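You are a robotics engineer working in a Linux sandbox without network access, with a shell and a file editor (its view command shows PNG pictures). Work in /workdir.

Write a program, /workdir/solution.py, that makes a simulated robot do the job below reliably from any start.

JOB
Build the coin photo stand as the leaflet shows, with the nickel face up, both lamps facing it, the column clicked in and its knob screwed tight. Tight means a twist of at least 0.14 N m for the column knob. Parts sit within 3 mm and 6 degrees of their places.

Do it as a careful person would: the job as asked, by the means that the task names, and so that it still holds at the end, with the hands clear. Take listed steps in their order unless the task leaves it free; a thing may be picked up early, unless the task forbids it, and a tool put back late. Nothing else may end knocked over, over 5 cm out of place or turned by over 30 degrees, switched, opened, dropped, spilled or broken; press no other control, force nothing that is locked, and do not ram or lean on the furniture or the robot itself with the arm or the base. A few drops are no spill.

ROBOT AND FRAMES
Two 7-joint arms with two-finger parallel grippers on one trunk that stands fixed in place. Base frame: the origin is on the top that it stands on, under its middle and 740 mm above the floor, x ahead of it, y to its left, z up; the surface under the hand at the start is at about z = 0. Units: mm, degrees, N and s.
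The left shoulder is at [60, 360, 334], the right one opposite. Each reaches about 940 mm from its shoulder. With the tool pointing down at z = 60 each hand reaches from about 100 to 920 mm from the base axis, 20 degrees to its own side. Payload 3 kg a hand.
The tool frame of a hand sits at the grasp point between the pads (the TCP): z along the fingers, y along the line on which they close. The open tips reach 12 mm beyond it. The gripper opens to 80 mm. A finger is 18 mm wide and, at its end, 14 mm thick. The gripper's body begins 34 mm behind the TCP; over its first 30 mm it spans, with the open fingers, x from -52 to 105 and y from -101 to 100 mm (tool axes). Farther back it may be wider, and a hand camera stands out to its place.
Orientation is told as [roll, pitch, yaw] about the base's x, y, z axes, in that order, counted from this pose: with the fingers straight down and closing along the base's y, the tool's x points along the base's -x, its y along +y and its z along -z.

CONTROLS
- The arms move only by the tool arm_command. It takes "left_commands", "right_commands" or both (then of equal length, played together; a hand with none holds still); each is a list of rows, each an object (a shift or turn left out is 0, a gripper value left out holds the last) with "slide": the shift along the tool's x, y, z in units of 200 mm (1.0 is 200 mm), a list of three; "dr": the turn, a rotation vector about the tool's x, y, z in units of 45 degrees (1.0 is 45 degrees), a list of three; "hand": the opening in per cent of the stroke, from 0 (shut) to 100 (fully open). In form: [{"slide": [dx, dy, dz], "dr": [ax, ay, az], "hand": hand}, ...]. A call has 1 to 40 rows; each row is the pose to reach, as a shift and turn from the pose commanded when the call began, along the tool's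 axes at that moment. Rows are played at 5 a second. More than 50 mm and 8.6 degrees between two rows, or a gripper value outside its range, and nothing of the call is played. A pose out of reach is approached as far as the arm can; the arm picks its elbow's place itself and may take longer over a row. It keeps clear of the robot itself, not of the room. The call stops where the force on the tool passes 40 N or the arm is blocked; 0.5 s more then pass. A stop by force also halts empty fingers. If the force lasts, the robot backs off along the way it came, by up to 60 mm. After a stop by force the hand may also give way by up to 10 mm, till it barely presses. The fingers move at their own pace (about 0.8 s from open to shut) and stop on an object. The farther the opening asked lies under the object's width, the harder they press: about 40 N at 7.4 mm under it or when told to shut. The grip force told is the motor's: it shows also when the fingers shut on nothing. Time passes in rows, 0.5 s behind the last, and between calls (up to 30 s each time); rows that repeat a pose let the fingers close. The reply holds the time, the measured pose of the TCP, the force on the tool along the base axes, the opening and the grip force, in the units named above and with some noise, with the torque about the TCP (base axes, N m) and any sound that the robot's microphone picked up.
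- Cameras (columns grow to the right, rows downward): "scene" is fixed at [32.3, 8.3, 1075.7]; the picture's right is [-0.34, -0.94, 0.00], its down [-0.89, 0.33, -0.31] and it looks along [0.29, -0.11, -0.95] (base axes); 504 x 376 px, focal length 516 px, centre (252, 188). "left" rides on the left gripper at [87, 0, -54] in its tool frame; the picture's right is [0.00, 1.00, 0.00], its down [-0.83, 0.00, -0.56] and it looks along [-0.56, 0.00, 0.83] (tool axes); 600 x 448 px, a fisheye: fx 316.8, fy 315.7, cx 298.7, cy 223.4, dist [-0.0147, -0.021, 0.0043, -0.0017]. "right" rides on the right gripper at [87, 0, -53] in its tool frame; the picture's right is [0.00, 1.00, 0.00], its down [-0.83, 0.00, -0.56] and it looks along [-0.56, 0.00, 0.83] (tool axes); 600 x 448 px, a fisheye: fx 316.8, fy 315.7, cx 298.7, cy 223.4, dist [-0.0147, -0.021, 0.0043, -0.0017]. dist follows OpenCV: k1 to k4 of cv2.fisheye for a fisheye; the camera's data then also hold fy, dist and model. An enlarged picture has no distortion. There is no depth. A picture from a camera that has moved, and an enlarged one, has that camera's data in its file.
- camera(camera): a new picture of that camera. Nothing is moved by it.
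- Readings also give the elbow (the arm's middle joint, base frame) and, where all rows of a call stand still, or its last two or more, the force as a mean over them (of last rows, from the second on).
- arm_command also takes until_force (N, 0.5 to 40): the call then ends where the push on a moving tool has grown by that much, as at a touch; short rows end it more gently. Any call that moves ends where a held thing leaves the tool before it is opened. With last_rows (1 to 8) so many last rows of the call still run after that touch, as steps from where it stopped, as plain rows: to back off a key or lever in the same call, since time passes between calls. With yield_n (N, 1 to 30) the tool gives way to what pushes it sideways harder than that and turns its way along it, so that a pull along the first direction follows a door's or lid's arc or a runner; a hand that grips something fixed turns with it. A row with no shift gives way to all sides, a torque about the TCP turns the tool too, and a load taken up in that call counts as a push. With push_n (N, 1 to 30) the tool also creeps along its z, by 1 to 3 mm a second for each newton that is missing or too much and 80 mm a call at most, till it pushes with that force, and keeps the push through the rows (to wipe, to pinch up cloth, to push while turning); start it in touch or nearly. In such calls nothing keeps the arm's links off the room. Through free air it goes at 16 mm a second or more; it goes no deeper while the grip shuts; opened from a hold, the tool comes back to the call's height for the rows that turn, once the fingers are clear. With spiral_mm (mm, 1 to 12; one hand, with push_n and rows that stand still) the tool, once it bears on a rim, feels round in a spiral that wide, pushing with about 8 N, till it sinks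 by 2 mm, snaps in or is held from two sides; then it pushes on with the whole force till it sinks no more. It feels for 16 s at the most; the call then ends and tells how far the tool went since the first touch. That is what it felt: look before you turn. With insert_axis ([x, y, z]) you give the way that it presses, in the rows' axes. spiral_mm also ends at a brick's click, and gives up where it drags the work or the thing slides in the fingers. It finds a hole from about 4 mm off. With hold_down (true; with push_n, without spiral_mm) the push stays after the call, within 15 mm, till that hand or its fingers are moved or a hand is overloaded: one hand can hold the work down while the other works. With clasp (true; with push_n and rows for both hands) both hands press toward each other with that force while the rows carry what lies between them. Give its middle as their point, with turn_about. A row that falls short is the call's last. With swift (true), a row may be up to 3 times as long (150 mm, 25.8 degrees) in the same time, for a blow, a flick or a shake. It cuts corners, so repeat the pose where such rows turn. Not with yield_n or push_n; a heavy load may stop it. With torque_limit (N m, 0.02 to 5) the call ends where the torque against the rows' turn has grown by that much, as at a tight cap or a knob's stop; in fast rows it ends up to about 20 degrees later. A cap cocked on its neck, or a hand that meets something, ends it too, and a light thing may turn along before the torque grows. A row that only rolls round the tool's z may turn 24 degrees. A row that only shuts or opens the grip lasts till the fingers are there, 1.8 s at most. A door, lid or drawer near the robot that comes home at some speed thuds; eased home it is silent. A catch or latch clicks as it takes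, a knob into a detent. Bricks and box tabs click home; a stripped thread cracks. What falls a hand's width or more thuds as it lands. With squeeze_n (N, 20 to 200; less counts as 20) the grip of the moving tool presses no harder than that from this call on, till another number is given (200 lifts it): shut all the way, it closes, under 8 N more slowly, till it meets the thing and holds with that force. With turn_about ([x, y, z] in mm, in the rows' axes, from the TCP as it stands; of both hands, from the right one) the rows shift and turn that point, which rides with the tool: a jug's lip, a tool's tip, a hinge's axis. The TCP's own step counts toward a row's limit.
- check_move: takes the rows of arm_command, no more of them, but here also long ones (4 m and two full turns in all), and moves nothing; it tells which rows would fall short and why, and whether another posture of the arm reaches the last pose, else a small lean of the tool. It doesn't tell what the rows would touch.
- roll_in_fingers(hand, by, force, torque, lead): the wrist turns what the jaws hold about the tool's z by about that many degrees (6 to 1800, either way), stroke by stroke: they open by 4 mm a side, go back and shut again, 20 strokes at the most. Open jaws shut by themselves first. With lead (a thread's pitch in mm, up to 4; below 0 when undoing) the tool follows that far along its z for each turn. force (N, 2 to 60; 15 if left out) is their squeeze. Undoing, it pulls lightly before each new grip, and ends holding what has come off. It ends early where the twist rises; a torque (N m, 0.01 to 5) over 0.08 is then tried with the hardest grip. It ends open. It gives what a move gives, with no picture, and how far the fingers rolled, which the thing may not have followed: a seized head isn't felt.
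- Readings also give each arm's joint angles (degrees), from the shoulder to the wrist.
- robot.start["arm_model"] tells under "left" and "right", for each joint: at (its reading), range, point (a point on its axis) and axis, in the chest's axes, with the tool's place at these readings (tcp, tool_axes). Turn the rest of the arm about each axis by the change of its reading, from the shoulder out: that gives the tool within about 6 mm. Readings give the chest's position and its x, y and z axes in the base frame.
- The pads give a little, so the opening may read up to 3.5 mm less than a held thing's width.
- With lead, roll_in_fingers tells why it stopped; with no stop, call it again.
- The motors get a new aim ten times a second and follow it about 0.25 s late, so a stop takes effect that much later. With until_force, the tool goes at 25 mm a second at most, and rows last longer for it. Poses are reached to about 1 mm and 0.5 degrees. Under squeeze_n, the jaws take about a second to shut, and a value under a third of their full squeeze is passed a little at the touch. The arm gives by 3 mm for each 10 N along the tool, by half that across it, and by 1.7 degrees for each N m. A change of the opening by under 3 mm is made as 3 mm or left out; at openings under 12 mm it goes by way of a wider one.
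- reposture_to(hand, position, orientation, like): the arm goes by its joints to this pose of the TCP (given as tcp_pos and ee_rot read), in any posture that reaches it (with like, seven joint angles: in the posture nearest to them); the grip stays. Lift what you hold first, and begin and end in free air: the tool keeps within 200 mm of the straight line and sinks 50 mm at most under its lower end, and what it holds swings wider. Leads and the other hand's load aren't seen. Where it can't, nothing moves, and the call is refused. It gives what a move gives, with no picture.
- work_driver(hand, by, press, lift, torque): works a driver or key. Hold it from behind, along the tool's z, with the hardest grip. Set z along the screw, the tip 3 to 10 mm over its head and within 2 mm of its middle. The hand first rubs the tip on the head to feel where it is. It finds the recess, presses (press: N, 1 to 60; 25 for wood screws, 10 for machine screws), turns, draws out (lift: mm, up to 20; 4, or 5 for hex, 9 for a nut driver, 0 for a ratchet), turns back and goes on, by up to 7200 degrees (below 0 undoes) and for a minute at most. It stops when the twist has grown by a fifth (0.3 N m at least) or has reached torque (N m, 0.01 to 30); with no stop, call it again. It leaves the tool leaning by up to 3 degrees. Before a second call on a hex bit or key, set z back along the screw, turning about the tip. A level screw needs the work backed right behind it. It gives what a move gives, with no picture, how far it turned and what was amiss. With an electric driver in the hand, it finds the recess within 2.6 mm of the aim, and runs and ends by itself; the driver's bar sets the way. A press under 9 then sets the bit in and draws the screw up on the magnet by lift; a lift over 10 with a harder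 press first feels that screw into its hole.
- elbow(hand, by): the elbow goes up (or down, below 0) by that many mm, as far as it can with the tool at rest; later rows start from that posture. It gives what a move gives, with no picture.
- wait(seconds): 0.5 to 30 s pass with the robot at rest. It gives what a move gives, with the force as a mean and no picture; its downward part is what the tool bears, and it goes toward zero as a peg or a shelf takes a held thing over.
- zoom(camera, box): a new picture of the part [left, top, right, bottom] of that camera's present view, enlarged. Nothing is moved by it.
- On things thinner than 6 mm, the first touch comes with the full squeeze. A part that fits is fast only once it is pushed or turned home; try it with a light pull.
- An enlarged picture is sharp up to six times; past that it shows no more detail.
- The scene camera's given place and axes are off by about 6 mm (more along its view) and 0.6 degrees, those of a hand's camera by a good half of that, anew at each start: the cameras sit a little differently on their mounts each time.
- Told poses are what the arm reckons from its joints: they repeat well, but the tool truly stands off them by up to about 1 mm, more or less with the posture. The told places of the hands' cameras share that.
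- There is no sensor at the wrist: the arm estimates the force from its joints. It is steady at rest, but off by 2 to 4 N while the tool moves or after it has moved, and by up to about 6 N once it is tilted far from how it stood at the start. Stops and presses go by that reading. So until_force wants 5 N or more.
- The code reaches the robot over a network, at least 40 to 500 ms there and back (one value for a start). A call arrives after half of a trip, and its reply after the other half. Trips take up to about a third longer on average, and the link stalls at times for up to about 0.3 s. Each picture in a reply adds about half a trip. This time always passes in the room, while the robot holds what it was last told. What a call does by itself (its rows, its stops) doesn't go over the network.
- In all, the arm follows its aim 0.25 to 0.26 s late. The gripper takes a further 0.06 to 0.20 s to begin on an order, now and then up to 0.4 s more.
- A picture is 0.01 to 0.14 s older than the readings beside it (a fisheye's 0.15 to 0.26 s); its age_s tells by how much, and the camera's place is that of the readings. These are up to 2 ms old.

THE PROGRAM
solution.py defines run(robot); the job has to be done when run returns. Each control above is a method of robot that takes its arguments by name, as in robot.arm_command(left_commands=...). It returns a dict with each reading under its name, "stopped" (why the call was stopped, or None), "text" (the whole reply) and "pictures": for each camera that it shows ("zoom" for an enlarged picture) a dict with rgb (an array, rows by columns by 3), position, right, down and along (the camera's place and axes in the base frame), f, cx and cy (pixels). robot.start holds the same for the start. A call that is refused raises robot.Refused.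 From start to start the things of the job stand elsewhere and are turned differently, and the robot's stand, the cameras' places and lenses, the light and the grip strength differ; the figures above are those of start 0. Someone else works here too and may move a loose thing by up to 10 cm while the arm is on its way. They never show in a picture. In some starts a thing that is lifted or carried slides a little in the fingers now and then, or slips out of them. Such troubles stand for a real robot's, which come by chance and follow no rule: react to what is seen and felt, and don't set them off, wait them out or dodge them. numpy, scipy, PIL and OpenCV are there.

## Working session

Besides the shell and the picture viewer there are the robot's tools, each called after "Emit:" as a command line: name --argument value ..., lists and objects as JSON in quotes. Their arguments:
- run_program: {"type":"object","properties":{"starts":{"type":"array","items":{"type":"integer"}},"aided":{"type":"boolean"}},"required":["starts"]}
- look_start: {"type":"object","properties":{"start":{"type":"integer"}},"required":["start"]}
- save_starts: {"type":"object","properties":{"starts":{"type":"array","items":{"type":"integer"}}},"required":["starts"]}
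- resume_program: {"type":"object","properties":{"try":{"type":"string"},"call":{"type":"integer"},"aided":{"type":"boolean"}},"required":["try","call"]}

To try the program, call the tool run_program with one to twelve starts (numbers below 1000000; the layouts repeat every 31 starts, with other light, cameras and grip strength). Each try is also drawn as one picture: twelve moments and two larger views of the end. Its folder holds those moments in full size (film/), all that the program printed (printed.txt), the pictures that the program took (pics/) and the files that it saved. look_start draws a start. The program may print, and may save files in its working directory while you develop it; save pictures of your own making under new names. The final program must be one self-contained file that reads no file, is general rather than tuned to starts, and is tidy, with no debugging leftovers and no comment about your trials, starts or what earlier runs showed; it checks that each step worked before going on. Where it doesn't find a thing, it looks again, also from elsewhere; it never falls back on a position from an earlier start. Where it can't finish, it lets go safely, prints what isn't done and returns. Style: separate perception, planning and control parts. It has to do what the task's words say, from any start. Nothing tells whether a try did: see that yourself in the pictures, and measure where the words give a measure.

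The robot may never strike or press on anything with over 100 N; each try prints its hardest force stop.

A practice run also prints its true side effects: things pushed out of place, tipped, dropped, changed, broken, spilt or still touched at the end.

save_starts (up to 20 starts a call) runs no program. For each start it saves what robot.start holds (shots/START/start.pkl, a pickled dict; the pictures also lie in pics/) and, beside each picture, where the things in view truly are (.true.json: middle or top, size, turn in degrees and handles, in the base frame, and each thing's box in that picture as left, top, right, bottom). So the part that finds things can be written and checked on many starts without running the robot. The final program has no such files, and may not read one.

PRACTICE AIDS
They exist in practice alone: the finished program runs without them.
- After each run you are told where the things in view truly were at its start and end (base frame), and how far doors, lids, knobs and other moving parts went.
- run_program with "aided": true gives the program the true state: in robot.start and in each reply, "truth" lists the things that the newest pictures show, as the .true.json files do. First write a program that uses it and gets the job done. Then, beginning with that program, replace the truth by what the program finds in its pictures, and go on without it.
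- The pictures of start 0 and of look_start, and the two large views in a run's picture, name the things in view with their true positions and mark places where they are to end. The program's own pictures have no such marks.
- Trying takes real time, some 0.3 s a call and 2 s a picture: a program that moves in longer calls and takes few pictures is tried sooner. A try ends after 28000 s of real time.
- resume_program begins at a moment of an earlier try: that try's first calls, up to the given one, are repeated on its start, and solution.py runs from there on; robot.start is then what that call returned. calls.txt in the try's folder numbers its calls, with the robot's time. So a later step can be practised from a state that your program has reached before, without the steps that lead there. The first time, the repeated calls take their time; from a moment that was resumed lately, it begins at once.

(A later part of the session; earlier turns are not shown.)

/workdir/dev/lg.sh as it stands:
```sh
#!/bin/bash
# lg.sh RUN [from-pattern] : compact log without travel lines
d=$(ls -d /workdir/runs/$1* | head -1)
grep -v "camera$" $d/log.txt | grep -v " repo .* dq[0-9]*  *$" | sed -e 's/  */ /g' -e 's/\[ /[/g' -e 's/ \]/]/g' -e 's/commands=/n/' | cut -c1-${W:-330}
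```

```bash
cd /workdir && cat src/g_plan.py | sed -n 400,670p; cat src/h_control.py
```

```text
        for pick in picks(world, part, hold, sides) if rests and hold.cost + 4 < limit else ():
            for rank, spot in enumerate(spots):
                so_far = hold.cost + pick.cost + rank / 3
                if so_far + 2 >= limit:
                    break
                place, goal = place_at_spot(world, part, hold, pick.side, rests, spot)
                if place and so_far + place.cost < limit:
                    with supposed(part, settled(part.at(goal))):
                        if is_useful():
                            limit = so_far + place.cost
                            best = Transfer(pick, place, hold, goal, None, limit)
                    if best and first_will_do:
                        return best
    return best


def second_hold(part, first):
    """A hold from the top that leaves room for a hand which has the part already, or None."""
    hand = [Body(shape, first.tool) for shape in (fingers(first.width), fingers(first.width + 13), PALM, WRIST)]
    found = [hold._replace(tool=twin @ hold.tool) for hold in usual_holds(part.kind) for twin in part.kind.twins
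             if hold.tool[2, 2] < -0.7 and hold.tool[2, 0] > -0.3]
    costs = [hold.cost + crowding([hold.tool @ shift(z=-back) for back in (0, 20, 50)], hold.width + 13, hand)
             for hold in found]
    return found[np.argmin(costs)] if min(costs) < 12 else None


def plan_meeting(world, part, side, holds):
    """The best grasps at which two hands can meet over the table in their holds of a part, or None."""
    across = align(holds[0].tool[:3, 2] - holds[1].tool[:3, 2], -SIDES[side] * Y)
    best, limit = None, np.inf
    for height, spin in itertools.product((260, 340, 420), range(10, 360, 30)):
        grasps = []
        for name, hold in zip((side, opposite(side)), holds):
            tool, obstacles = shift(430, 0, height) @ turn(Y, spin) @ across @ hold.tool, world.obstacles(name, part)
            away = tool @ shift(z=-HANDS_APART)
            posture, effort = best_posture(name, tool, [away], obstacles)
            cost = height / 100 + effort + 5 * crowding([tool, away], 80, obstacles)
            grasps.append(Grasp(name, tool, posture, hold.width + 13, cost))
        if grasps[0].cost + grasps[1].cost < limit:
            best, limit = grasps, grasps[0].cost + grasps[1].cost
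    return best


def plan_handover(world, part, sides):
    """A way to right a part with both hands, or None."""
    for hold in sorted(holds_with_room(world, part), key=lambda hold: hold.cost - 8 * hold.tool[2, 2]):
        new_hold = hold.tool[2, 2] > 0.4 and second_hold(part, hold)
        for pick in picks(world, part, hold, sides) if new_hold else ():
            meeting = plan_meeting(world, part, pick.side, (hold, new_hold))
            if meeting:
                return Handover(pick, hold, *meeting, new_hold)
    return None


def uprightness(part):
    return abs(part.pose[2, 2]) if part.kind.reversible else part.pose[2, 2]


def is_overturned(part):
    """Whether one hand can't right a part: it is upside down, or a low one that stands on its rim."""
    return uprightness(part) < (0.6 if part.kind.mark else -0.3)


def plan_usual(world, part, sides):
    """A part goes straight to its seat if a good grasp allows it; else it is first stood up or turned."""
    def fitting(arms=EITHER, limit=20):
        return plan_fitting(world, part, arms, limit)

    def standing(arms=EITHER):
        return plan_setting_down(world, part, arms, holds, UPRIGHT, fitting)

    kind, holds = part.kind, usual_holds(part.kind)
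    lying = min((kind.rests + kind.rare_rests)[1:], key=lambda rest: abs(rest[2, 2]) - rest[2, :2] @ part.pose[2, :2])
    if is_overturned(part):
        return plan_handover(world, part, sides)
    return (fitting(sides) or standing(sides)
            or uprightness(part) < 0.6 and plan_setting_down(world, part, sides, holds, lying, standing, True)
            or fitting(sides, np.inf))


def plan_moving(world, part, sides):
    """A transfer that takes a part, in any hold, from a tight place to a free one."""
    def is_useful():
        return plan_usual(world, part, EITHER)

    holds = holds_with_room(world, part)[:60]
    return (plan_setting_down(world, part, sides, holds, settled(part), is_useful, True)
            or plan_setting_down(world, part, sides, holds, part.pose, is_useful, True))


def touches(world, part, sides):
    """The places of an arm at which its shut fingers rest on a part's top with their edge, the best first."""
    top = np.append(part.centre[:2], transform(part.pose, part.shape.vertices)[:, 2].max())
    obstacles, found = {side: world.obstacles(side, part) for side in sides}, []
    for heading, tilt, off_centre in itertools.product(range(0, 360, 15), (45, 52, 57, 62), (0, 7)):
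        tool = pose(top) @ turn(Z, heading) @ shift(off_centre) @ turn(Y, tilt) @ DOWN @ shift(9, 0, -12)
        found += [grasp._replace(cost=grasp.cost + off_centre / 2 + world.doubt(grasp))
                  for grasp in grasps_at(tool, 0, APPROACH, obstacles)]
    return sorted((grasp for grasp in found if grasp.cost < np.inf), key=lambda grasp: grasp.cost)


def plan_drag(world, part, sides):
    """The shortest way to pull a part to where it can be grasped, or None."""
    options, skin, others = touches(world, part, sides)[:6], part.shape.skin[0], world.obstacles("left", part)
    for distance, heading in itertools.product((20, 30, 45, 65, 90), range(0, 360, 30) if options else ()):
        way = distance * turn(Z, heading)[:3, 0]
        steps = [pose(share * way) for share in np.linspace(0, 1, 7)]
        room = gaps(np.array([transform(step @ part.pose, skin) for step in steps]), np.zeros(len(skin)), others)
        for touch in options if np.all(room.min(1) > np.minimum(room[:, 0] - 1, 3)) else ():
            tools = [step @ touch.tool for step in steps]
            if (crowding(tools, 0, world.obstacles(touch.side, part)) < np.inf
                    and posture_near(touch.side, tools[-1], touch.posture) is not None):
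                with supposed(part, steps[-1] @ part.pose):
                    if plan_usual(world, part, EITHER):
                        return Drag(touch._replace(opening=0), way)
                break
    return None


def plan_transfer(world, part, sides):
    return plan_usual(world, part, sides) or plan_moving(world, part, sides) or plan_drag(world, part, sides)


def in_the_way(world, part):
    """A loose part that has to be moved before another can be grasped, or None."""
    for other in sorted(world.loose_parts(), key=lambda other: other.distance(part.centre)):
        if other is not part and other.distance(part.centre) < 130:
            world.forget(other)
            helps = plan_transfer(world, part, EITHER)
            world.add(other)
            if helps:
                return other
    return None


def plan_look(world, side, start, thing, earlier=()):
    """Tool poses and postures from which a hand's camera sees a thing well, the best first."""
    obstacles, blockers = world.obstacles(side), world.blockers(thing)
    points = thing.shape.lines[1][thin_out(len(thing.shape.lines[1]), 80)]
    points = transform(thing.pose, points[points[:, 2] > 2])
    options = []
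    for heading, slant, distance in itertools.product(range(0, 360, 30), (12, 36), (140, 200, 290)):
        tool = turn(Z, heading) @ DOWN @ turn(Y, 24 - slant)
        sight = tool[:3, :3] @ turn(Y, -24)[:3, 2]
        eye = thing.centre - (distance + thing.shape.radius) * sight
        tool[:3, 3] = eye - tool[:3, :3] @ CAMERA_MOUNT[:3, 3]
        hidden = np.any([body.hides(points, eye) for body in blockers], 0).mean()
        alike = sum(max(0, 1 - angle_between(sight, view.pose[:3, 2]) / 50) for view in earlier)
        edge_on = 1 - abs(sight @ thing.pose[:3, 1]) if thing.kind is LAMP else 0
        options.append((8 * hidden + 5 * alike + 5 * edge_on + distance / 70 - slant / 30, tool))
    found = []
    for cost, tool in sorted(options, key=lambda option: option[0]):
        if len(found) < 6 and spare_room(tool[None], 80, None, obstacles).min() > 16:
            posture, effort = best_posture(side, tool, [], obstacles, start)
            found += [] if posture is None else [(cost + effort, tool, posture)]
    return [option[1:] for option in sorted(found, key=lambda option: option[0])]


def spare_room(tools, opening, load, obstacles):
    """For each obstacle and tool pose, the room round the hand and its load, a body in the tool frame."""
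    points, rooms = hand_points(round(opening))
    if load is not None:
        carried = np.concatenate([solid.rims() for solid in load.shape.solids] + [load.shape.skin[0][::3]])
        points = np.concatenate([points, transform(load.pose, carried)])
        rooms = np.concatenate([rooms, np.zeros(len(carried))])
    placed = points @ tools[:, :3, :3].transpose(0, 2, 1) + tools[:, None, :3, 3]
    return gaps(placed, rooms, obstacles)


class Router:
    """Finds a way for an arm from one posture to another, as straight moves of its joints."""

    def __init__(self, side, start, goal, opening, load, obstacles, refused=()):
        self.side, self.ends, self.refused = side, np.array([start, goal]), refused
        self.opening, self.load, self.obstacles = opening, load, obstacles
        room = self.room(self.ends)
        self.room_at_ends = np.minimum(room, np.where(room < 0, NEAR, room).min(0))

    def room(self, postures):
        """For each obstacle and posture, the room round the hand and the arm."""
        tools, balls = forward(self.side, postures)
        return np.minimum(spare_room(tools, self.opening, self.load, self.obstacles),
                          gaps(balls, BALL_RADII, self.obstacles) + 8)

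    def is_free(self, route):
        """Whether a route keeps its distance; near an end that is tight it may keep less."""
        for first, last in zip(route, route[1:]):
            steps = np.linspace(first, last, int(np.abs(last - first).max() / 2.5) + 2)
            from_ends = np.abs(steps[:, None] - self.ends).max(2)
            needed = np.minimum(20, (self.room_at_ends[:, None] + 0.4 * from_ends).min(2) - 2)
            if (any(np.abs(steps - posture).max(1).min() < 5 for posture in self.refused)
                    or any(np.any(self.room(steps[some]) < needed[:, some]) for some in (np.s_[::5], np.s_[:]))):
                return False
        return True

    def exits(self, posture):
        """The free ways from a posture upward and, near the arm's own foot, outward; the shortest first."""
        tool = forward(self.side, posture)[0][0]
        outward = (tool[:3, 3] - shoulder(self.side)) * (1, 1, 0)
        ways = [Z, Z + 1.2 * unit(outward)][:1 + (length(outward) < 280)]
        higher = (posture_near(self.side, pose(height * way) @ tool, posture)
                  for height in (60, 130, 210) for way in ways)
        return [[posture], *([posture, end] for end in higher if end is not None and self.is_free([posture, end]))]

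    def plan(self):
        if self.room_at_ends[:, 1].min() < -3:
            return None
        if self.is_free(self.ends):
            return list(self.ends)
        ups, downs = (self.exits(end) for end in self.ends)
        middle = self.ends.mean(0)
        for between in ([], [np.r_[middle[0], READY[1:6], middle[6]]], [np.r_[READY[:6], middle[6]]]):
            for up, down in sorted(itertools.product(range(len(ups)), range(len(downs))), key=sum):
                if self.is_free([ups[up][-1], *between, downs[down][-1]]):
                    return ups[up] + between + downs[down][::-1]
        route = self.grow(ups, downs)
        return route and self.shorten(route)

    def grow(self, ups, downs):
        """Grows branches from both ends in random directions till two of them can be joined."""
        chance, middle = np.random.default_rng(0), self.ends.mean(0)
        for attempt in range(400):
            mine, theirs = (ups, downs) if attempt % 2 else (downs, ups)
            aim = np.clip(middle + chance.normal(0, 15 + attempt / 8, 7), JOINT_LOW + 10, JOINT_HIGH - 10)
            branch = min(mine, key=lambda branch: length(branch[-1] - aim))
            aim = branch[-1] + (aim - branch[-1]) * min(1, 50 / length(aim - branch[-1]))
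            tool = forward(self.side, aim)[0][0]
            if tool[2, 2] < -0.3 and tool[2, 3] < 650 and self.is_free([branch[-1], aim]):
                mine.append([*branch, aim])
                other = min(theirs, key=lambda branch: length(branch[-1] - aim))
                if self.is_free([aim, other[-1]]):
                    return mine[-1] + other[::-1] if mine is ups else other + mine[-1][::-1]
        return None

    def shorten(self, route):
        short = route[:1]
        while len(route) > 1:
            skip = next(index for index in range(len(route) - 1, 0, -1)
                        if index == 1 or self.is_free([route[0], route[index]]))
            route = route[skip:]
            short.append(route[0])
        return short


def waypoints(side, route):
    """A route's postures and enough between them to keep each move short."""
    for first, last in zip(route, route[1:]):
        ends = forward(side, np.array([first, last]))[0][:, :3, 3]
        turns = np.abs(last - first)
        count = int(max(turns[:6].max() / 50, turns[6] / 100, length(ends[1] - ends[0]) / 300))
        yield from np.linspace(first, last, count + 2)[1:]


def tool_path(side, first, last):
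    """The tool's poses, each a short step apart, on the straight move of the joints between two postures."""
    tools = forward(side, np.linspace(first, last, 200))[0]
    path = [tools[0]]
    for tool in tools:
        twist = pose_to_twist(inverse(path[-1]) @ tool)
        if length(twist[:3]) > 20 or length(twist[3:]) > 5:
            path.append(tool)
    return [*path[1:], tools[-1]]


# ======================================================================================
# Control: one arm
# ======================================================================================

STROKE = 80.0
FAST, SLOW, CREEP, FEEL = 30.0, 5.0, 2.0, 0.5       # mm for each row of a move
GIVE = 0.35                                         # mm by which an arm yields to each newton


class Setback(Exception):
    """A step did not go as planned."""


class NoWay(Setback):
    """An arm can't get to a place."""


class Misplaced(Setback):
    """A thing is not where it was."""

    def __init__(self, thing):
        super().__init__(f"the {thing.kind.name} is not where it was")
        self.thing = thing


class Arm:
    """An arm with its gripper and its camera."""

    def __init__(self, robot, side, world):
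        self.robot, self.side, self.world = robot, side, world
        self.mount_error = np.eye(4)
        self.held = self.hold = self.width = None       # the part in the fingers, its pose there, its width
        self.commanded = np.eye(4)
        self.slack = 0.0        # how far a push has left the robot's own aim under the commanded pose
        self.read(robot.start)

    @property
    def load(self):
        """The held part as a body in the tool frame, or None."""
        return self.held and Body(self.held.shape, self.hold)

    @property
    def downward(self):
        """The way down, in the tool's axes."""
        return list(-self.tool[2, :3])

    def read(self, reply):
        """Takes in a reply's readings and notices a part that has left the fingers."""
        def value(name):
            return np.array(reply[f"{self.side}_{name}"], float)

        rotation = Rotation.from_euler("xyz", value("ee_rot"), degrees=True).as_matrix()
        self.tool = pose(value("tcp_pos"), rotation) @ DOWN
        self.opening, self.force = float(value("gripper_width")), value("force")
        self.stopped, self.text = reply["stopped"], reply["text"]
        self.world.postures[self.side] = self.posture = value("joint angles")
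        sounds = " ".join(line for line in self.text.splitlines() if line.startswith("heard"))
        if "snap" in sounds or "pop" in sounds:
            self.world.clicked = sounds.rfind("snap") > sounds.rfind("pop")
        if apart(self.commanded, self.tool) > 2:
            self.commanded = self.tool
        if self.held:
            part, self.held.pose = self.held, self.tool @ self.hold
            if self.opening < self.width - 6:
                self.held = None
                raise Misplaced(part)

    def command(self, rows, **options):
        self.read(self.robot.arm_command(**{f"{self.side}_commands": rows}, **options))

    def rest(self, seconds):
        self.read(self.robot.wait(seconds=seconds))

    def rows_for(self, tools):
        steps = [pose_to_twist(inverse(raised(self.commanded, -self.slack)) @ tool) for tool in tools]
        return [{"slide": list(step[:3] / 200), "dr": list(step[3:] / 45)} for step in steps]

    def follow(self, tools, **options):
        """Moves the tool through poses that lie close together; returns whether nothing stopped it."""
        rows = self.rows_for(tools)
        self.commanded, self.slack = tools[-1], 0
        self.command(rows, **options)
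        return not self.stopped

    def move(self, goal, pace=FAST, **options):
        """Moves the tool along a straight line; returns whether nothing stopped it."""
        start = self.commanded
        twist = pose_to_twist(inverse(start) @ goal)
        count = int(max(length(twist[:3]) / pace, length(twist[3:]) / min(pace, 6))) + 1
        line = [start @ twist_to_pose(twist * (index + 1) / count) for index in range(count)]
        if all(self.follow(line[first:first + 40], **options) for first in range(0, count, 40)):
            return True
        done = (inverse(start) @ self.tool)[:3, 3] @ twist[:3] / (twist[:3] @ twist[:3] + 1e-9)
        self.commanded = start @ twist_to_pose(twist * np.clip(done, 0, 1))
        self.rest(0.5)
        return False

    def go(self, goal, pace=FAST):
        """A straight move that is to meet nothing."""
        for _ in range(3):
            if not self.move(goal, pace):
                raise Setback("the hand met something")
            if apart(self.tool, goal) < 3:
                return
        raise NoWay("the arm falls short")

    def feel(self, goal):
        """A straight move with next to no force; returns False if it is stopped twice at one place."""
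        stop = None
        while not self.move(goal, FEEL, until_force=5):
            if stop is not None and apart(self.tool, stop) < 0.7:
                return False
            stop = self.tool
        return True

    def travel(self, tool, like):
        """Goes round the obstacles to a tool pose, in the posture that is nearest to a given one."""
        goal, refused = posture_near(self.side, tool, like), []
        obstacles = self.world.obstacles(self.side, self.held, parked=False)
        for _ in range(0 if goal is None else 8):
            route = Router(self.side, self.posture, goal, self.opening, self.load, obstacles, refused).plan()
            if route is None:
                break
            try:
                for posture in waypoints(self.side, route):
                    self.take_posture(posture)
                return
            except self.robot.Refused:
                if not self.steer(posture, obstacles):
                    refused.append(posture)
                elif apart(self.tool, tool) < 4:
                    return
        raise NoWay("the arm finds no way there")

    def steer(self, posture, obstacles):
        """Leads only the tool along the way to a posture; returns whether it got there."""
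        tools = tool_path(self.side, self.posture, posture)
        verdict = self.robot.check_move(**{f"{self.side}_commands": self.rows_for(tools[::-2][::-1])})
        if "fall short" in verdict["text"]:
            return False
        room = min(15, arm_room(self.side, self.posture, obstacles)[0] - 5)
        for some in (tools[first:first + 4] for first in range(0, len(tools), 4)):
            if not self.follow(some):
                raise Setback("the arm met something")
            if apart(self.tool, some[-1]) > 4 or arm_room(self.side, self.posture, obstacles)[0] < room:
                return False
        return True

    def take_posture(self, posture):
        tool = forward(self.side, posture)[0][0]
        angles = Rotation.from_matrix((tool @ DOWN)[:3, :3]).as_euler("xyz", degrees=True)
        reply = self.robot.reposture_to(hand=self.side, position=list(tool[:3, 3]), orientation=list(angles),
                                        like=list(posture))
        self.commanded, self.slack = tool, 0
        self.read(reply)
        if self.stopped:
            self.rest(1)
            raise Setback("the arm met something")

    def park(self):
        if np.abs(self.posture - PARKED).max() > 8:
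            self.travel(forward(self.side, PARKED)[0][0], PARKED)

    def rise(self, height):
        """Lifts the hand to a height, if it is lower and can get there."""
        if self.tool[2, 3] < height - 5:
            with suppress(NoWay):
                self.travel(raised(self.tool, height - self.tool[2, 3]), self.posture)

    def open(self, opening):
        self.held = None
        self.command([{"hand": 100 * min(opening / STROKE, 1)}])

    def take(self, part, width, place):
        """Shuts the fingers on a part, which that brings to a given pose."""
        self.command([{"hand": 0}] * 4, squeeze_n=part.kind.squeeze)
        if not -4.5 < self.opening - width < 2.5:
            raise Setback(f"the fingers did not close on the {part.kind.name}")
        self.held, self.hold, self.width, part.pose = part, inverse(self.tool) @ place, self.opening, place

    def press(self, force, rows, **options):
        """Pushes straight down."""
        self.command([{}] * min(rows, 40), push_n=force, insert_axis=self.downward, **options)
        self.commanded, self.slack = self.tool, GIVE * max(0, self.force[2])

    def screw(self, torque, lead):
        """Screws down what lies between the fingers, for some turns or till it is tight."""
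        self.held, self.slack = None, 0
        self.read(self.robot.roll_in_fingers(hand=self.side, by=1800, force=20, torque=torque, lead=lead))
        self.commanded = self.tool

    def look(self, *details):
        """A wide view, and an enlarged one of each detail, which is a point and a radius."""
        self.rest(0.5)
        hand = [Body(fingers(self.opening), self.tool), Body(PALM, self.tool)]
        wide = View(self.robot.camera(camera=self.side)["pictures"][self.side], self.mount_error, hand)
        views = [wide]
        for point, radius in details:
            middle = wide.project(point)
            half = max(30, radius * wide.focal[0] / length(point - wide.pose[:3, 3]))
            corners = np.clip([middle - half, middle + half], 0, wide.size)
            if np.all(corners[1] - corners[0] > 30):
                reply = self.robot.zoom(camera=self.side, box=[int(value) for value in corners.flat])
                views.append(View(reply["pictures"]["zoom"], self.mount_error, hand))
        return views
```

Emit:
run_program --starts '[20,17]'

```text
start 20: the program ran to its end; ended at 1916 s after 897 calls; force stops 0; side effects: none; picture: runs/039_start20/film.png
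truly, at the start (base frame, mm): photo stand base middle [351.0, -52.0, 20.0], turned -88.0 degrees; coin stage middle [315.0, 167.0, 18.0], turned 18.0 degrees; nickel capsule middle [223.0, 267.0, 11.0], turned 35.0 degrees; diffuser tube middle [397.0, 181.0, 28.0], turned -152.0 degrees; plug-in lamp middle [219.0, 224.0, 36.0], turned -70.0 degrees; plug-in lamp middle [449.0, 88.0, 44.0], turned -67.0 degrees; height spacer middle [467.0, -277.0, 21.0], turned 170.0 degrees; camera arm middle [219.0, -241.0, 18.0], turned -39.0 degrees; macro camera middle [346.0, -364.0, 49.0], turned -162.0 degrees; square column middle [398.0, -229.0, 80.0], turned -87.0 degrees; column knob middle [236.0, -333.0, 18.0], turned 3.0 degrees; photo stand leaflet middle [618.0, -146.0, 133.0], turned -95.0 degrees; camera parts board middle [332.0, -298.0, 14.0], turned -87.0 degrees; stage parts board middle [340.0, 181.0, 11.0], turned -89.0 degrees
truly, at the end (base frame, mm): photo stand base middle [351.0, -52.0, 20.0], turned -88.0 degrees; coin stage middle [330.0, -53.0, 28.0], turned -25.0 degrees; nickel capsule middle [329.0, -53.0, 39.0], turned 148.0 degrees; diffuser tube middle [330.0, -52.0, 44.0], turned -75.0 degrees; plug-in lamp middle [327.0, 13.0, 46.0], turned 2.0 degrees; plug-in lamp middle [332.0, -118.0, 46.0], turned -178.0 degrees; height spacer middle [465.0, -295.0, 21.0], turned 178.0 degrees; camera arm middle [219.0, -241.0, 18.0], turned -39.0 degrees; macro camera middle [346.0, -365.0, 49.0], turned -162.0 degrees; square column middle [406.0, -50.0, 78.0], turned 2.0 degrees; column knob middle [236.0, -333.0, 18.0], turned 3.0 degrees
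Trying again: the nickel capsule is not where it was.
Trying again: the spacer is not where it was.
Trying again: the spacer is not where it was.
Trying again: the spacer is not where it was.
Trying again: the spacer is not where it was.
Trying again: the spacer is not where it was.
Trying again: the spacer is not where it was.
Trying again: the spacer is not where it was.
Trying again: the spacer is not where it was.
Trying again: the spacer is not where it was.
Trying again: the spacer is not where it was.
Trying again: the spacer is not where it was.
Stopped: a step failed too often. Not done: spacer, camera arm, knob, macro camera.

start 17: the program ran to its end; ended at 912 s after 550 calls; force stops 0; side effects: none; picture: runs/039_start17/film.png
truly, at the start (base frame, mm): photo stand base middle [343.0, 102.0, 20.0], turned -88.0 degrees; coin stage middle [275.0, 261.0, 18.0], turned -142.0 degrees; nickel capsule middle [275.0, 432.0, 13.0], turned 127.0 degrees; diffuser tube middle [392.0, 314.0, 28.0], turned 127.0 degrees; plug-in lamp middle [274.0, 369.0, 44.0], turned -107.0 degrees; plug-in lamp middle [367.0, 226.0, 24.0], turned 175.0 degrees; height spacer middle [416.0, -233.0, 46.0], turned 17.0 degrees; camera arm middle [225.0, -120.0, 18.0], turned 161.0 degrees; macro camera middle [324.0, -256.0, 49.0], turned 33.0 degrees; square column middle [372.0, -93.0, 80.0], turned -76.0 degrees; column knob middle [219.0, -253.0, 18.0], turned 153.0 degrees; photo stand leaflet middle [620.0, 27.0, 133.0], turned -89.0 degrees; stage parts board middle [335.0, 345.0, 11.0], turned -90.0 degrees; camera parts board middle [320.0, -173.0, 14.0], turned -76.0 degrees
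truly, at the end (base frame, mm): photo stand base middle [343.0, 102.0, 20.0], turned -88.0 degrees; coin stage middle [320.0, 101.0, 28.0], turned -95.0 degrees; nickel capsule middle [320.0, 100.0, 39.0], turned 114.0 degrees; diffuser tube middle [320.0, 102.0, 44.0], turned -96.0 degrees; plug-in lamp middle [323.0, 35.0, 46.0], turned -178.0 degrees; plug-in lamp middle [318.0, 167.0, 46.0], turned 2.0 degrees; height spacer middle [398.0, 103.0, 78.0], turned 92.0 degrees; camera arm middle [358.0, 102.0, 125.0], turned -88.0 degrees; macro camera middle [321.0, 101.0, 130.0], turned 125.0 degrees; column knob middle [398.0, 103.0, 146.0], turned -26.0 degrees
The stand is built.
```

```bash
cd /workdir && cat dev/ev.sh dev/aft.sh dev/sb.sh dev/vw.py; grep -n "==\|SETBACK\|plan \|found\|inspect" runs/039_start20/log.txt | cut -c1-200 | head -120
```

```text
#!/bin/bash
# ev.sh RUN [from] : the events of a run
W=${W:-230} /workdir/dev/lg.sh $1 | grep -E "#|push_n|roll|STOP|REFUSED|heard|Error|File|queeze" | uniq | sed -e 's/head pan, tilt: [^]]*]//' -e 's/ M \[[^]]*\]//' | awk -v p="${2:-==}" '$0~p{f=1} f'
#!/bin/bash
# aft.sh RUN FROM-PATTERN : compact log
awk -v p="$2" '$0~p{f=1} f' /workdir/runs/$1/log.txt | grep -vE "^[0-9]+ camera|# base|# guide|# miss" | sed -E -e 's/ q \[[^]]*\]//' -e 's/ +/ /g' -e 's/\[ /[/g' -e 's/stops so far: ([0-9]+), the hardest at ([0-9]+) N/S\1:\2/' -e 's/stopped in row ([0-9]+) \([a-z]+ hand\): the force on the tool passed its limit at ([0-9]+) N.*/FORCE r\1 \2N/' -e 's/commands=/n/' -e 's/ dq[0-9]+//' | cut -c1-${W:-210}
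#!/bin/bash
# sb.sh RUNPREFIX : setbacks, sounds, plans that are not straight to the seat
for d in /workdir/runs/$1*; do echo "--- $(basename $d)"; grep -E "SETBACK|REFUSED|heard|FAILED|turned over|real time|HANDOVER|# plan.*\]$|held thing|== .* [1-9][0-9]*$" $d/log.txt | sed -E -e 's/ M \[[^]]*\]//' -e 's/ +/ /g' -e 's/^([0-9]+ t[0-9]+ [a-z_]+ [lr]).*(heard.*)/\1 \2/' -e 's/^([0-9]+ t[0-9]+ [a-z_]+ [lr]).*(the held thing left).*/\1 \2/' -e 's/REFUSED.*/REFUSED/' | cut -c1-${W:-130}; done
from common import *
K={k.name:k for k in NAMES.values()}
def rundir(r): return glob.glob(f'/workdir/runs/{r}*')[0] if '_' not in r else f'/workdir/runs/{r}'
def load(r): return pickle.load(open(rundir(r)+'/pics.pkl','rb'))
def toolof(d): return pose(d['tcp_pos'],Rotation.from_euler('xyz',d['ee_rot'],degrees=True).as_matrix())@DOWN
def view_of(e):
    n,h,name,q,d,things,E,truth=e; T=toolof(d)
    v=View({**q,'rgb':cv2.imdecode(q['rgb'],-1)},E,[Body(fingers(d['gripper_width']),T),Body(PALM,T)]); v.tool=T; v.n=n; v.hand=h
    return v,[Thing(K[k],p) for k,p,s in things]
if __name__=='__main__':
    P={e[0]:e for e in load(sys.argv[1])}; ims=[]; raw='raw' in sys.argv
    for n in [int(a) for a in sys.argv[2:] if a.isdigit()]:
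        v,th=view_of(P[n]); im=v.rgb.copy() if raw else draw(v,th,th)
        if im.shape[0]!=600: im=np.pad(im,((0,600-im.shape[0]),(0,0),(0,0)))
        cv2.putText(im,str(n),(5,20),0,.7,(255,255,0),2); ims.append(im)
    sheet(ims,min(3,len(ims)),(600,600) if len(ims)<4 else (500,500),'m.png')
def world_at_end(r):
    th,wall,post=pickle.load(open(rundir(r)+'/world.pkl','rb')); w=World(); w.unexplored=[]; w.wall=wall; w.postures=post
    for k,p,s in th:
        t=Thing(K[k],p); t.seat=None if s is None else min(t.kind.seats,key=lambda x:np.abs(x-s).sum()); w.things.append(t)
    return w
31:   # found leaflet 0.73 [ 589.89 -139.87  132.66] [ 0.45 -0.04  0.89]
32:   # found stage parts board 0.82 [340.17 184.54   9.41] [-0. -0.  1.]
33:   # found camera parts board 0.64 [ 330.36 -292.52   13.57] [ 0. -0.  1.]
34:   # found camera arm 0.95 [ 218.63 -235.93   17.4 ] [ 0.01 -0.02  1.  ]
35:   # found spacer 0.92 [ 466.89 -272.13   19.44] [ 0.16  0.99 -0.05]
36:   # found coin stage 0.8 [315.32 171.55  16.08] [-0.02  0.01  1.  ]
37:   # found column 0.74 [ 398.28 -224.04   78.37] [-0.   -0.01  1.  ]
38:   # found macro camera 0.69 [ 345.87 -360.     47.14] [-0.    0.01  1.  ]
39:   # found diffuser tube 0.65 [396.66 185.74  27.  ] [0. 0. 1.]
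40:   # found nickel capsule 0.49 [223.5  270.93   7.44] [-0.08  0.02  1.  ]
41:   # found knob 0.62 [ 235.94 -328.05   16.08] [-0.01 -0.04  1.  ]
42:   # found lamp 0.7 [218.52 228.2   34.79] [-0.01  0.    1.  ]
43:   # found lamp 0.62 [449.05  92.07  42.66] [-0.  0.  1.]
66:   # == coin stage 0
74:   # inspect 0.76 [-2.78 -4.04  0.06]
75:   # plan [312.48 165.57  17.99] [-0. -0.  1.] right 0.0 2.82 0.02 seat
79:   # inspect 0.77 [ 0.06  0.48 -0.2 ]
102:   # == nickel capsule 0
110:   # inspect 0.76 [-2.69 -4.67 -1.94]
115:   # inspect 0.77 [1.32 4.77 2.36]
116:   # plan [221.32 269.37   9.82] [-0.49  0.    0.87] right 19.16 17.46 15.76 [548.77 197.89   7.33]
128:   # inspect 0.83 [1.69 0.49 0.14]
147:   # == nickel capsule 1
151:   # inspect 0.89 [-5.38 -2.93 -8.07]
152:   # SETBACK the nickel capsule is not where it was
153:   # == nickel capsule 2
164:   # found nickel capsule 0.69 [543.95 198.64   8.92] [-0.24  0.06 -0.97]
167:   # inspect 0.83 [-0.93 -0.32 -3.97]
169:   # plan [543.02 198.33   4.95] [-0.  0.  1.] right 0.0 4.26 0.02 seat
173:   # inspect 0.82 [ 1.06 -0.77 -0.13]
198:   # == diffuser tube 0
201:   # inspect 0.94 [-1.69  0.38  0.19]
202:   # plan [395.05 184.41  27.96] [ 0. -0.  1.] right 0.0 0.97 0.05 seat
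206:   # inspect 0.84 [-1.31 -1.21 -0.38]
231:   # == lamp 0
235:   # inspect 0.83 [-0.25 -5.97 -0.07]
236:   # plan [218.38 220.49  35.87] [0. 0. 1.] right 0.01 1.16 0.06 seat
243:   # inspect 0.78 [ 0.34  6.15 -0.38]
267:   # == lamp 0
275:   # inspect 0.82 [ 4.67 -3.65 -0.28]
276:   # plan [451.71  85.75  43.84] [0. 0. 1.] left 0.02 0.86 0.03 seat
282:   # inspect 0.82 [-3.86  4.42 -0.29]
307:   # == column 0
312:   # inspect 0.73 [ 1.39 -4.67 -0.04]
313:   # plan [ 401.51 -232.11   79.5 ] [-0. -0.  1.] left 0.0 1.41 0.04 seat
319:   # inspect 0.82 [ 0.45  5.68 -0.14]
342:   # == spacer 0
346:   # inspect 0.82 [ 2.72 -0.69 -0.76]
351:   # inspect 0.67 [ 1.62 -3.29  0.34]
352:   # plan [ 469.93 -278.57   18.8 ] [ 0.16  0.99 -0.06] left 45.0 DRAG [ -0. -45.   0.]
357:   # inspect 0.85 [-1.59 -1.07  0.85]
364:   # == spacer 1
380:   # inspect 0.29 [-4.48 -7.38 19.97]
381:   # SETBACK the spacer is not where it was
382:   # == spacer 2
393:   # found spacer 0.54 [ 462.76 -294.04   16.91] [0.07 1.   0.  ]
397:418 reposture_to REFUSED it found no way there; nothing moved {'position': [254.0, 131.0, 595.0], 'orientation': [1.0, -45.0, -88.0], 'like': [50.0, -64.0, -9.0, 143.0, 21.0, 67.0, -46.0]}
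407:   # inspect 0.69 [ 6.36 -0.87  1.5 ]
411:   # inspect 0.82 [-2.92  3.41  0.43]
412:   # plan [ 466.18 -291.53   18.84] [ 0.03  1.   -0.02] right 45.0 DRAG [ -0. -30.   0.]
424:   # inspect 0.73 [-0.33 -3.21  8.13]
425:   # SETBACK the spacer is not where it was
426:   # == spacer 3
440:   # found spacer 0.54 [ 464.79 -293.77   18.39] [ 0.01 -1.    0.03]
444:467 reposture_to REFUSED it found no way there; nothing moved {'position': [254.0, 131.0, 596.0], 'orientation': [2.0, -45.0, -88.0], 'like': [50.0, -64.0, -9.0, 143.0, 21.0, 68.0, -46.0]}
454:   # inspect 0.63 [ 4.01 -1.03  0.76]
458:   # inspect 0.82 [-2.67  3.59 -0.05]
459:   # plan [ 466.15 -291.38   18.9 ] [-0.03 -1.    0.02] right 45.0 DRAG [ -0. -30.   0.]
471:   # inspect 0.73 [-0.07 -3.2   8.44]
472:   # SETBACK the spacer is not where it was
473:   # == spacer 4
487:   # found spacer 0.58 [ 463.78 -293.5    17.63] [ 0.06  1.   -0.02]
491:516 reposture_to REFUSED it found no way there; nothing moved {'position': [254.0, 131.0, 596.0], 'orientation': [2.0, -44.0, -88.0], 'like': [50.0, -64.0, -9.0, 142.0, 21.0, 68.0, -46.0]}
501:   # inspect 0.68 [ 5.21 -1.78  0.62]
505:   # inspect 0.82 [-2.81  3.89  0.61]
506:   # plan [ 466.16 -291.41   18.88] [ 0.03  1.   -0.02] right 45.0 DRAG [ -0. -30.   0.]
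509:535 reposture_to REFUSED it found no way there; nothing moved {'position': [327.0, 260.0, 636.0], 'orientation': [-11.0, -41.0, -29.0], 'like': [29.0, -66.0, -9.0, 137.0, 8.0, 69.0, -12.0]}
522:   # inspect 0.73 [-0.33 -3.12  8.74]
523:   # SETBACK the spacer is not where it was
524:   # == spacer 5
538:   # found spacer 0.55 [ 463.34 -293.47   17.6 ] [0.08 1.   0.01]
542:569 reposture_to REFUSED it found no way there; nothing moved {'position': [254.0, 131.0, 595.0], 'orientation': [1.0, -45.0, -88.0], 'like': [50.0, -64.0, -9.0, 143.0, 21.0, 67.0, -46.0]}
552:   # inspect 0.68 [ 5.53 -1.59  0.96]
556:   # inspect 0.83 [-2.92  3.59  0.55]
557:   # plan [ 465.92 -291.48   19.14] [ 0.03  1.   -0.02] right 45.0 DRAG [ -0. -30.   0.]
569:   # inspect 0.73 [-0.02 -3.17  8.33]
570:   # SETBACK the spacer is not where it was
571:   # == spacer 6
585:   # found spacer 0.55 [ 464.59 -293.62   18.51] [ 0.   -1.    0.03]
589:618 reposture_to REFUSED it found no way there; nothing moved {'position': [254.0, 131.0, 596.0], 'orientation': [2.0, -44.0, -88.0], 'like': [50.0, -64.0, -9.0, 143.0, 21.0, 68.0, -46.0]}
599:   # inspect 0.63 [ 4.1  -1.45  0.63]
603:   # inspect 0.83 [-2.52  3.72 -0.19]
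604:   # plan [ 466.18 -291.46   18.82] [-0.03 -1.    0.02] right 45.0 DRAG [ -0. -30.   0.]
616:   # inspect 0.73 [-0.33 -3.5   7.85]
617:   # SETBACK the spacer is not where it was
618:   # == spacer 7
632:   # found spacer 0.57 [ 463.79 -293.74   17.27] [ 0.07  1.   -0.01]
636:667 reposture_to REFUSED it found no way there; nothing moved {'position': [254.0, 131.0, 596.0], 'orientation': [1.0, -45.0, -88.0], 'like': [50.0, -64.0, -9.0, 142.0, 21.0, 68.0, -46.0]}
646:   # inspect 0.69 [ 5.02 -1.12  1.19]
650:   # inspect 0.82 [-2.55  3.43  0.35]
651:   # plan [ 466.24 -291.43   18.83] [ 0.03  1.   -0.02] right 45.0 DRAG [ -0. -30.   0.]
663:   # inspect 0.75 [-0.49 -0.77 12.3 ]
664:   # SETBACK the spacer is not where it was
665:   # == spacer 8
679:   # found spacer 0.54 [ 463.75 -293.58   17.77] [ 0.06  1.   -0.01]
683:716 reposture_to REFUSED it found no way there; nothing moved {'position': [254.0, 131.0, 596.0], 'orientation': [2.0, -45.0, -88.0], 'like': [50.0, -64.0, -9.0, 143.0, 21.0, 67.0, -46.0]}
693:   # inspect 0.69 [ 5.17 -1.58  0.5 ]
697:   # inspect 0.83 [-2.72  3.68  0.53]
698:   # plan [ 466.18 -291.49   18.81] [ 0.03  1.   -0.02] right 45.0 DRAG [ -0. -30.   0.]
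710:   # inspect 0.74 [-0.29 -3.1   8.81]
711:   # SETBACK the spacer is not where it was
712:   # == spacer 9
726:   # found spacer 0.55 [ 464.62 -293.56   18.48] [ 0.01 -1.    0.04]
730:765 reposture_to REFUSED it found no way there; nothing moved {'position': [255.0, 132.0, 597.0], 'orientation': [2.0, -45.0, -88.0], 'like': [50.0, -64.0, -9.0, 142.0, 21.0, 68.0, -46.0]}
740:   # inspect 0.64 [ 4.08 -1.27  0.67]
744:   # inspect 0.83 [-2.29  3.53 -0.09]
745:   # plan [ 466.42 -291.45   18.88] [-0.03 -1.    0.02] right 45.0 DRAG [ -0. -30.   0.]
757:   # inspect 0.73 [-0.54 -3.12  8.05]
758:   # SETBACK the spacer is not where it was
759:   # == spacer 10
```

View /workdir/runs/039_start20/film.png

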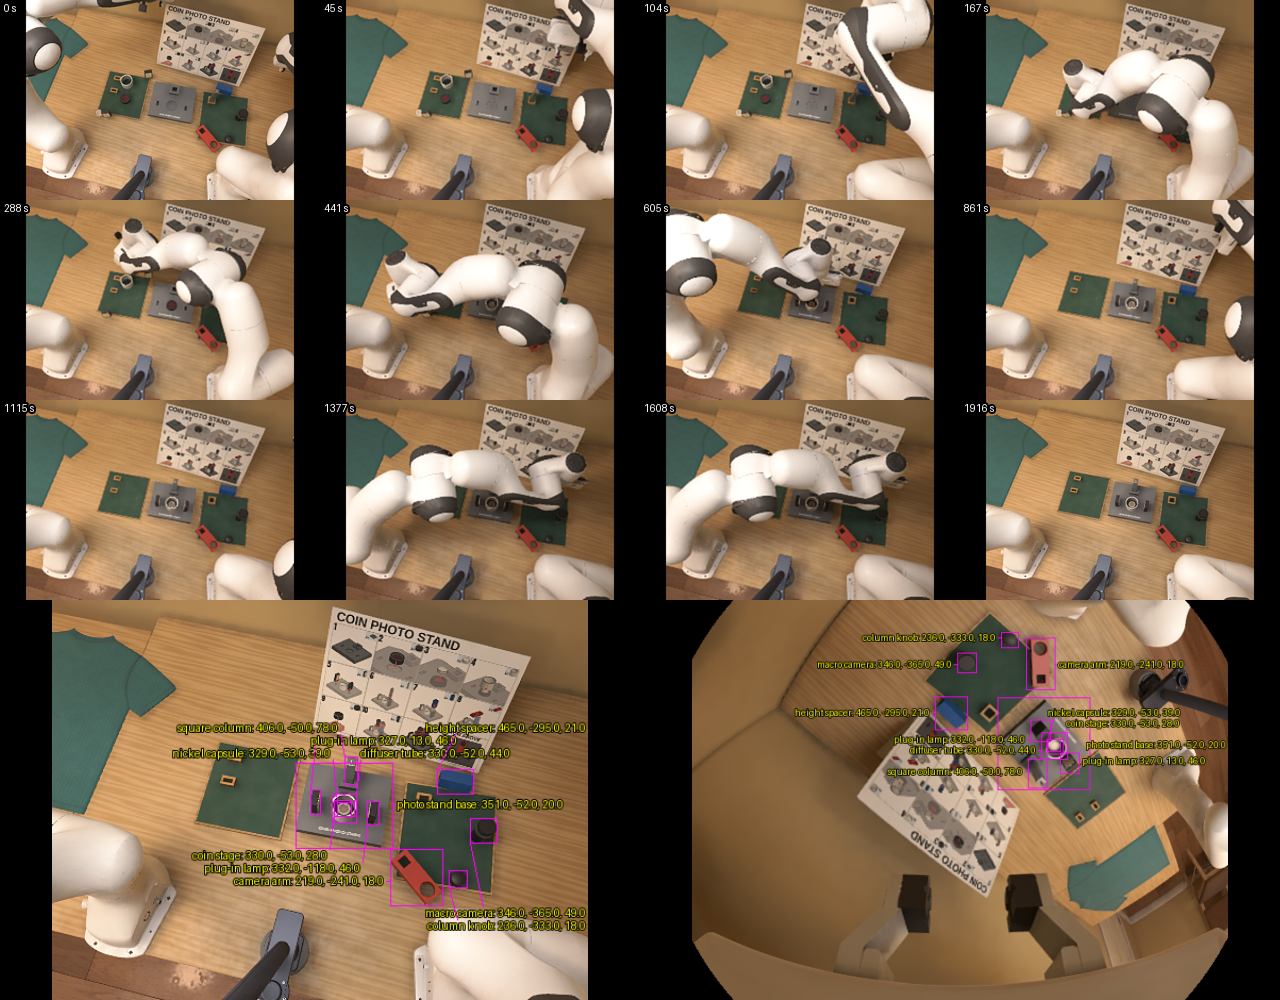

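```bash
cd /workdir && cat src/e_track.py; grep -n "# base\|# down\|# gap\|# miss" runs/039_start20/log.txt | head -40
```

```text
# ======================================================================================
# Perception: measuring things from near
# ======================================================================================

GRAZING = 0.25      # the sine of the angle under which a glossy face shows its surroundings


def same_poses(thing):
    """The poses that all describe a thing as it lies."""
    ends = [thing.pose]
    if thing.kind.reversible:
        ends.append(thing.pose @ about(thing.shape.centre, turn(Y, 180)))
    return [end @ twin for end in ends for twin in thing.kind.twins]


def settled(thing):
    """The nearest pose in which a thing rests flat on the table or on a board."""
    kind = thing.kind
    place, rest = min(itertools.product(same_poses(thing), kind.rests + kind.rare_rests),
                      key=lambda pair: angle_between(pair[0][2, :3], pair[1][2, :3]))
    rotation = align(place[:3, :3] @ rest[2, :3], Z) @ pose(rotation=place[:3, :3])
    flat = min((resting(kind, rotation, thing.centre, floor) for floor in (0, BOARD_TOP)),
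               key=lambda flat: abs(transform(flat, kind.shape.centre)[2] - thing.centre[2]))
    return flat @ inverse(place) @ thing.pose


def is_flat(thing, lean=9):
    flat = thing.at(settled(thing))
    return angle_between(flat.pose[2, :3], thing.pose[2, :3]) < lean and abs(flat.centre[2] - thing.centre[2]) < 5


def unroll(thing):
    """Turns a round thing about its axis till its x lies level."""
    if thing.kind.round and abs(thing.pose[2, 2]) < 0.999:
        thing.pose = thing.pose @ turn(Z, np.degrees(np.arctan2(-thing.pose[2, 0], thing.pose[2, 1] + 1e-9)))


def sunk(thing, blockers):
    """How deep a thing's model reaches into the table or into the body of another thing."""
    corners = transform(thing.pose, thing.shape.vertices)
    gaps = [body.shape.solids[0].distance(transform(inverse(body.pose), corners)) for body in blockers]
    return -np.min([corners[:, 2], *gaps])


def unlikely(thing, blockers):
    """How much it counts against a pose that the thing sinks into others or leans on nothing."""
    skin = transform(thing.pose, thing.shape.skin[0])
    afloat = 0 if is_flat(thing) else min([12] + [body.distance(skin).min() for body in blockers])
    return 0.04 * max(1, sunk(thing, blockers)) + 0.015 * max(0, afloat - 3)


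def leaning_fits(thing, views, blockers):
    """Fits of a thing that start from leaning it in all directions, each with its support."""
    flat = thing.at(settled(thing))
    for lean, heading in itertools.product((13, 27), range(0, 360, 60)):
        trial = thing.at(about(flat.centre, turn(turn(Z, heading)[:3, 0], lean)) @ flat.pose)
        trial.pose = pose(thing.centre - trial.centre) @ trial.pose
        yield fit_pose(trial, views, (4, 2.5, 1.5, 1, 0.6), trial.pose, (6, 6, 6, 8, 8, 8), blockers) - 0.03, trial


def measure(thing, views, blockers):
    """Refines a loose thing's pose; returns the share of its edges that the views support."""
    free = thing.at(thing.pose)
    tried = [(fit_pose(free, views, (1.8, 1, 0.6), thing.pose, (3, 3, 2, 4, 4, 8), blockers), free)]
    for flat in map(settled, filter(is_flat, (thing, free))):
        level = thing.at(flat)
        support = fit_pose(level, views, (3, 1.8, 1, 0.6), flat, (20, 20, 0.2, 0.05, 0.05, 20), blockers)
        tried.append((support + 0.05, level))
    if ranked(tried)[0][0] < 0.65:
        tried += leaning_fits(thing, views[:4], blockers)
    support, best = max(tried, key=lambda entry: entry[0] - unlikely(entry[1], blockers))
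    thing.pose = best.pose
    return support


def panel_evidence(lamp, views, blockers):
    """Above zero if a lamp's bright panel is where its model has it, below if it is on the other side."""
    face = np.array([(x, 8.6, z) for x in spread(-12, 12, 6) for z in spread(30, 64, 6)])
    evidence = 0.0
    for side, place in ((1, lamp.pose), (-1, lamp.pose @ turn(Z, 180))):
        points = transform(place, face)
        for view in views:
            seen = view.visible(points, blockers)
            facing = unit(view.pose[:3, 3] - points.mean(0)) @ place[:3, 1] - GRAZING
            if view.distortion is not None and facing > 0 and seen.any():
                shade = np.median(shades(255 * view.sample(view.rgb, view.project(points[seen]))), 0) - view.wood
                between = -0.9 + 0.65 * max(0, place[2, 1])     # a face that looks up gets more light
                evidence += side * facing * seen.mean() * np.clip((shade[2] - between) / 0.3, -1, 1)
    return evidence


def circle_shown(view, face, radius):
    """Above zero if a view shows a circle of this radius in the middle of a face, else below."""
    points, tangents = Prism(radius, None, 0, 0).outline(1)
    offsets = np.array([[(x, y, 0)] for x in spread(-4, 4, 0.5) for y in spread(-4, 4, 0.5)])
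    ways = view.project(transform(face, points + 0.1 * tangents)) - view.project(transform(face, points))
    pixels = view.project(transform(face, points + offsets))
    return view.sample(view.edge_map(8), pixels, headings_of(ways)).mean(1).max() - 0.58


def coin_shown(view, face, radius):
    """Above zero if the disc in the middle of a face shines like the coin, below if it is its black backing."""
    circles = (transform(face, Prism(radius + more, None, 0, 0).outline(1)[0]) for more in (-4, 2))
    disc, rim = (np.median(view.sample(view.rgb, view.project(circle)).mean(1)) + 1e-3 for circle in circles)
    return np.log(disc / rim / 0.28)


def mark_evidence(part, views, blockers):
    """Above zero if a round part's marked face is where its model has it, below if it is the other one."""
    (radius, marked), shown = part.kind.mark, coin_shown if part.kind is CAPSULE else circle_shown
    evidence = 0.0
    for view in views:
        to_eye = view.pose[:3, 3] - part.centre
        facing, pixels_per_mm = unit(to_eye) @ part.pose[:3, 2], view.focal[0] / length(to_eye)
        face = part.pose @ shift(z=part.shape.high[2] * (facing > 0))
        mark = transform(face, Prism(radius, None, 0, 0).outline(1)[0])
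        if pixels_per_mm > 4 and abs(facing) > 0.45 and view.visible(mark, blockers).mean() > 0.9:
            evidence += marked * facing * shown(view, face, radius)
    return evidence


def orient(part, views, blockers):
    """Turns a part's model round if its faces show that it lies the other way."""
    if part.kind is LAMP and panel_evidence(part, views, blockers) < -0.05:
        part.pose = part.pose @ turn(Z, 180)
    if part.kind.mark and mark_evidence(part, views, blockers) < 0:
        note("turned over", part.kind.name)
        part.pose = part.pose @ about(part.shape.centre, ON_HEAD)


def measure_held(part, tool, views, blockers):
    """Refines the pose of a part in the fingers, where it may have slid or swung."""
    slides = [pose(way * turn(Y, heading)[:3, 2]) for way in (4, 9, 15) for heading in range(-80, 81, 40)]
    swings = [shift(z=2) @ turn(Y, angle) for angle in (0, 8, -8, 18, -18)]
    tried = []
    for slip, sway in (*((slide, 0.3) for slide in (np.eye(4), *slides)), *((swing, 3) for swing in swings)):
        trial = part.at(tool @ slip @ inverse(tool) @ part.pose)
        spreads = (2, 1, 2, 0.7, sway, 0.7)
        support = fit_pose(trial, views, (2, 1.2, 0.7, 0.45), trial.pose, spreads, blockers, tool[:3, :3])
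        edges = sum(len(view.edge_points(trial, blockers)[0]) for view in views)
        tried.append((np.sqrt(edges) * (support - 0.35 - 0.04 * bool(tried)), trial.pose))
    note("held", support_in_place(part.at(ranked(tried)[0][1]), views, blockers), pose_to_twist(inverse(tool) @ ranked(tried)[0][1] @ inverse(part.pose) @ tool))
    part.pose = ranked(tried)[0][1]


def measure_base(base, views, blockers):
    """Refines the pose of the base, which stands flat on the table; returns its support."""
    level = pose(base.pose[:3, 3] * (1, 1, 0), (align(base.pose[:3, 2], Z) @ base.pose)[:3, :3])
    tried = []
    for widths in ((3, 1.8, 1, 0.5), (12, 8, 5, 3, 1.8, 1, 0.5)):
        trial = base.at(base.pose)
        support = fit_pose(trial, views, widths, level, (widths[0], widths[0], 0.3, 0.08, 0.08, 3), blockers)
        tried.append((support - 0.08 * bool(tried), trial.pose))
    support, base.pose = ranked(tried)[0]
    return support


def find_at_seat(kind, goal, views, blockers):
    """The part that the views show in a seat or on the way down to it, or None."""
    tried = []
    for height in np.linspace(0, kind.entry, 3 + kind.entry // 20):
        trial = Thing(kind, shift(z=height) @ goal)
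        support = fit_pose(trial, views, (3, 1.8, 1, 0.5), trial.pose, (0.4, 0.4, 4, 1, 1, 2), blockers)
        tried.append((support - 0.04 * bool(tried), trial))
    support, part = ranked(tried)[0]
    note("seated", support, pose_to_twist(inverse(goal) @ part.pose))
    orient(part, views, blockers)
    return part if support > 0.5 and part.pose[2, 3] > goal[2, 3] - 4 else None


def is_home(part, goal):
    """Whether a part is at its goal, all the way down and turned the right way."""
    off = pose_to_twist(inverse(goal) @ part.pose)
    return length(off[:2]) < 3 and off[2] < 3 and length(off[3:]) < 6


def support_in_place(thing, views, blockers):
    """The share of a thing's edges that the views support at the place where it is taken to be."""
    return fit_pose(thing.at(thing.pose), views, (3, 1.8, 1), thing.pose, (2, 2, 1, 1, 1, 2), blockers)


def has_left(thing, views, blockers):
    """Whether the views that show a thing's place well agree that it isn't there."""
    views = [view for view in views if length(view.pose[:3, 3] - thing.centre) < 420
             and len(view.edge_points(thing, blockers)[0]) > 0.6 * len(thing.edges(view.pose[:3, 3])[0])]
    return bool(views) and all(support_in_place(thing, [view], blockers) < 0.3 for view in views)
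88:   # base 0.7 [ 1.51 -3.55 -0.12  0.03 -0.01  0.05]
92:   # base 0.64 [-0.14 -0.13  0.07 -0.01 -0.01  0.01]
94:   # miss [ 0.41 -0.17 -0.  ]
96:   # down [-0.12  0.41 -0.05  0.09  0.03  0.08]
141:   # miss [ 0.13  0.34 -0.  ]
143:   # down [-0.78  0.35 -1.55 -0.    0.08 -0.1 ]
184:   # base 0.7 [-1.43  1.92  0.07 -0.07  0.03 -0.16]
188:   # base 0.68 [-0.12  0.48  0.14  0.01 -0.01  0.07]
190:   # miss [ 0.    0.13 -0.  ]
192:   # down [ 0.43 -0.03 -0.88 -0.03 -0.21 -0.26]
216:   # base 0.56 [ 5.85 -1.23 -0.04  0.1   0.01  0.11]
220:   # base 0.72 [ 0.17 -0.11  0.09  0.01  0.01 -0.03]
222:   # miss [-0.32 -0.26 -0.  ]
225:   # down [-0.48 -0.3  -0.19 -0.    0.14 -0.15]
252:   # base 0.68 [-4.11 -0.8   0.02 -0.03 -0.03 -0.07]
256:   # base 0.74 [-0.4  -0.19  0.03  0.01  0.    0.01]
258:   # miss [ 0.17  0.   -0.  ]
261:   # down [-0.05 -0.81 -0.84 -0.22  0.18  0.11]
292:   # base 0.71 [ 1.45  6.78 -0.17  0.01  0.03  0.1 ]
296:   # base 0.75 [ 0.09 -0.03 -0.08 -0.01  0.    0.07]
298:   # miss [-0.3  0.5 -0. ]
301:   # down [-0.32 -0.99 -1.49 -0.29  0.03  0.01]
328:   # base 0.69 [-2.76 -3.41  0.58  0.   -0.04 -0.12]
332:   # base 0.68 [ 0.02 -0.02 -0.04  0.02  0.    0.08]
334:   # miss [-0.87  0.35 -0.  ]
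337:   # down [-0.86 -0.14 -0.59 -0.07  0.13 -0.03]
```

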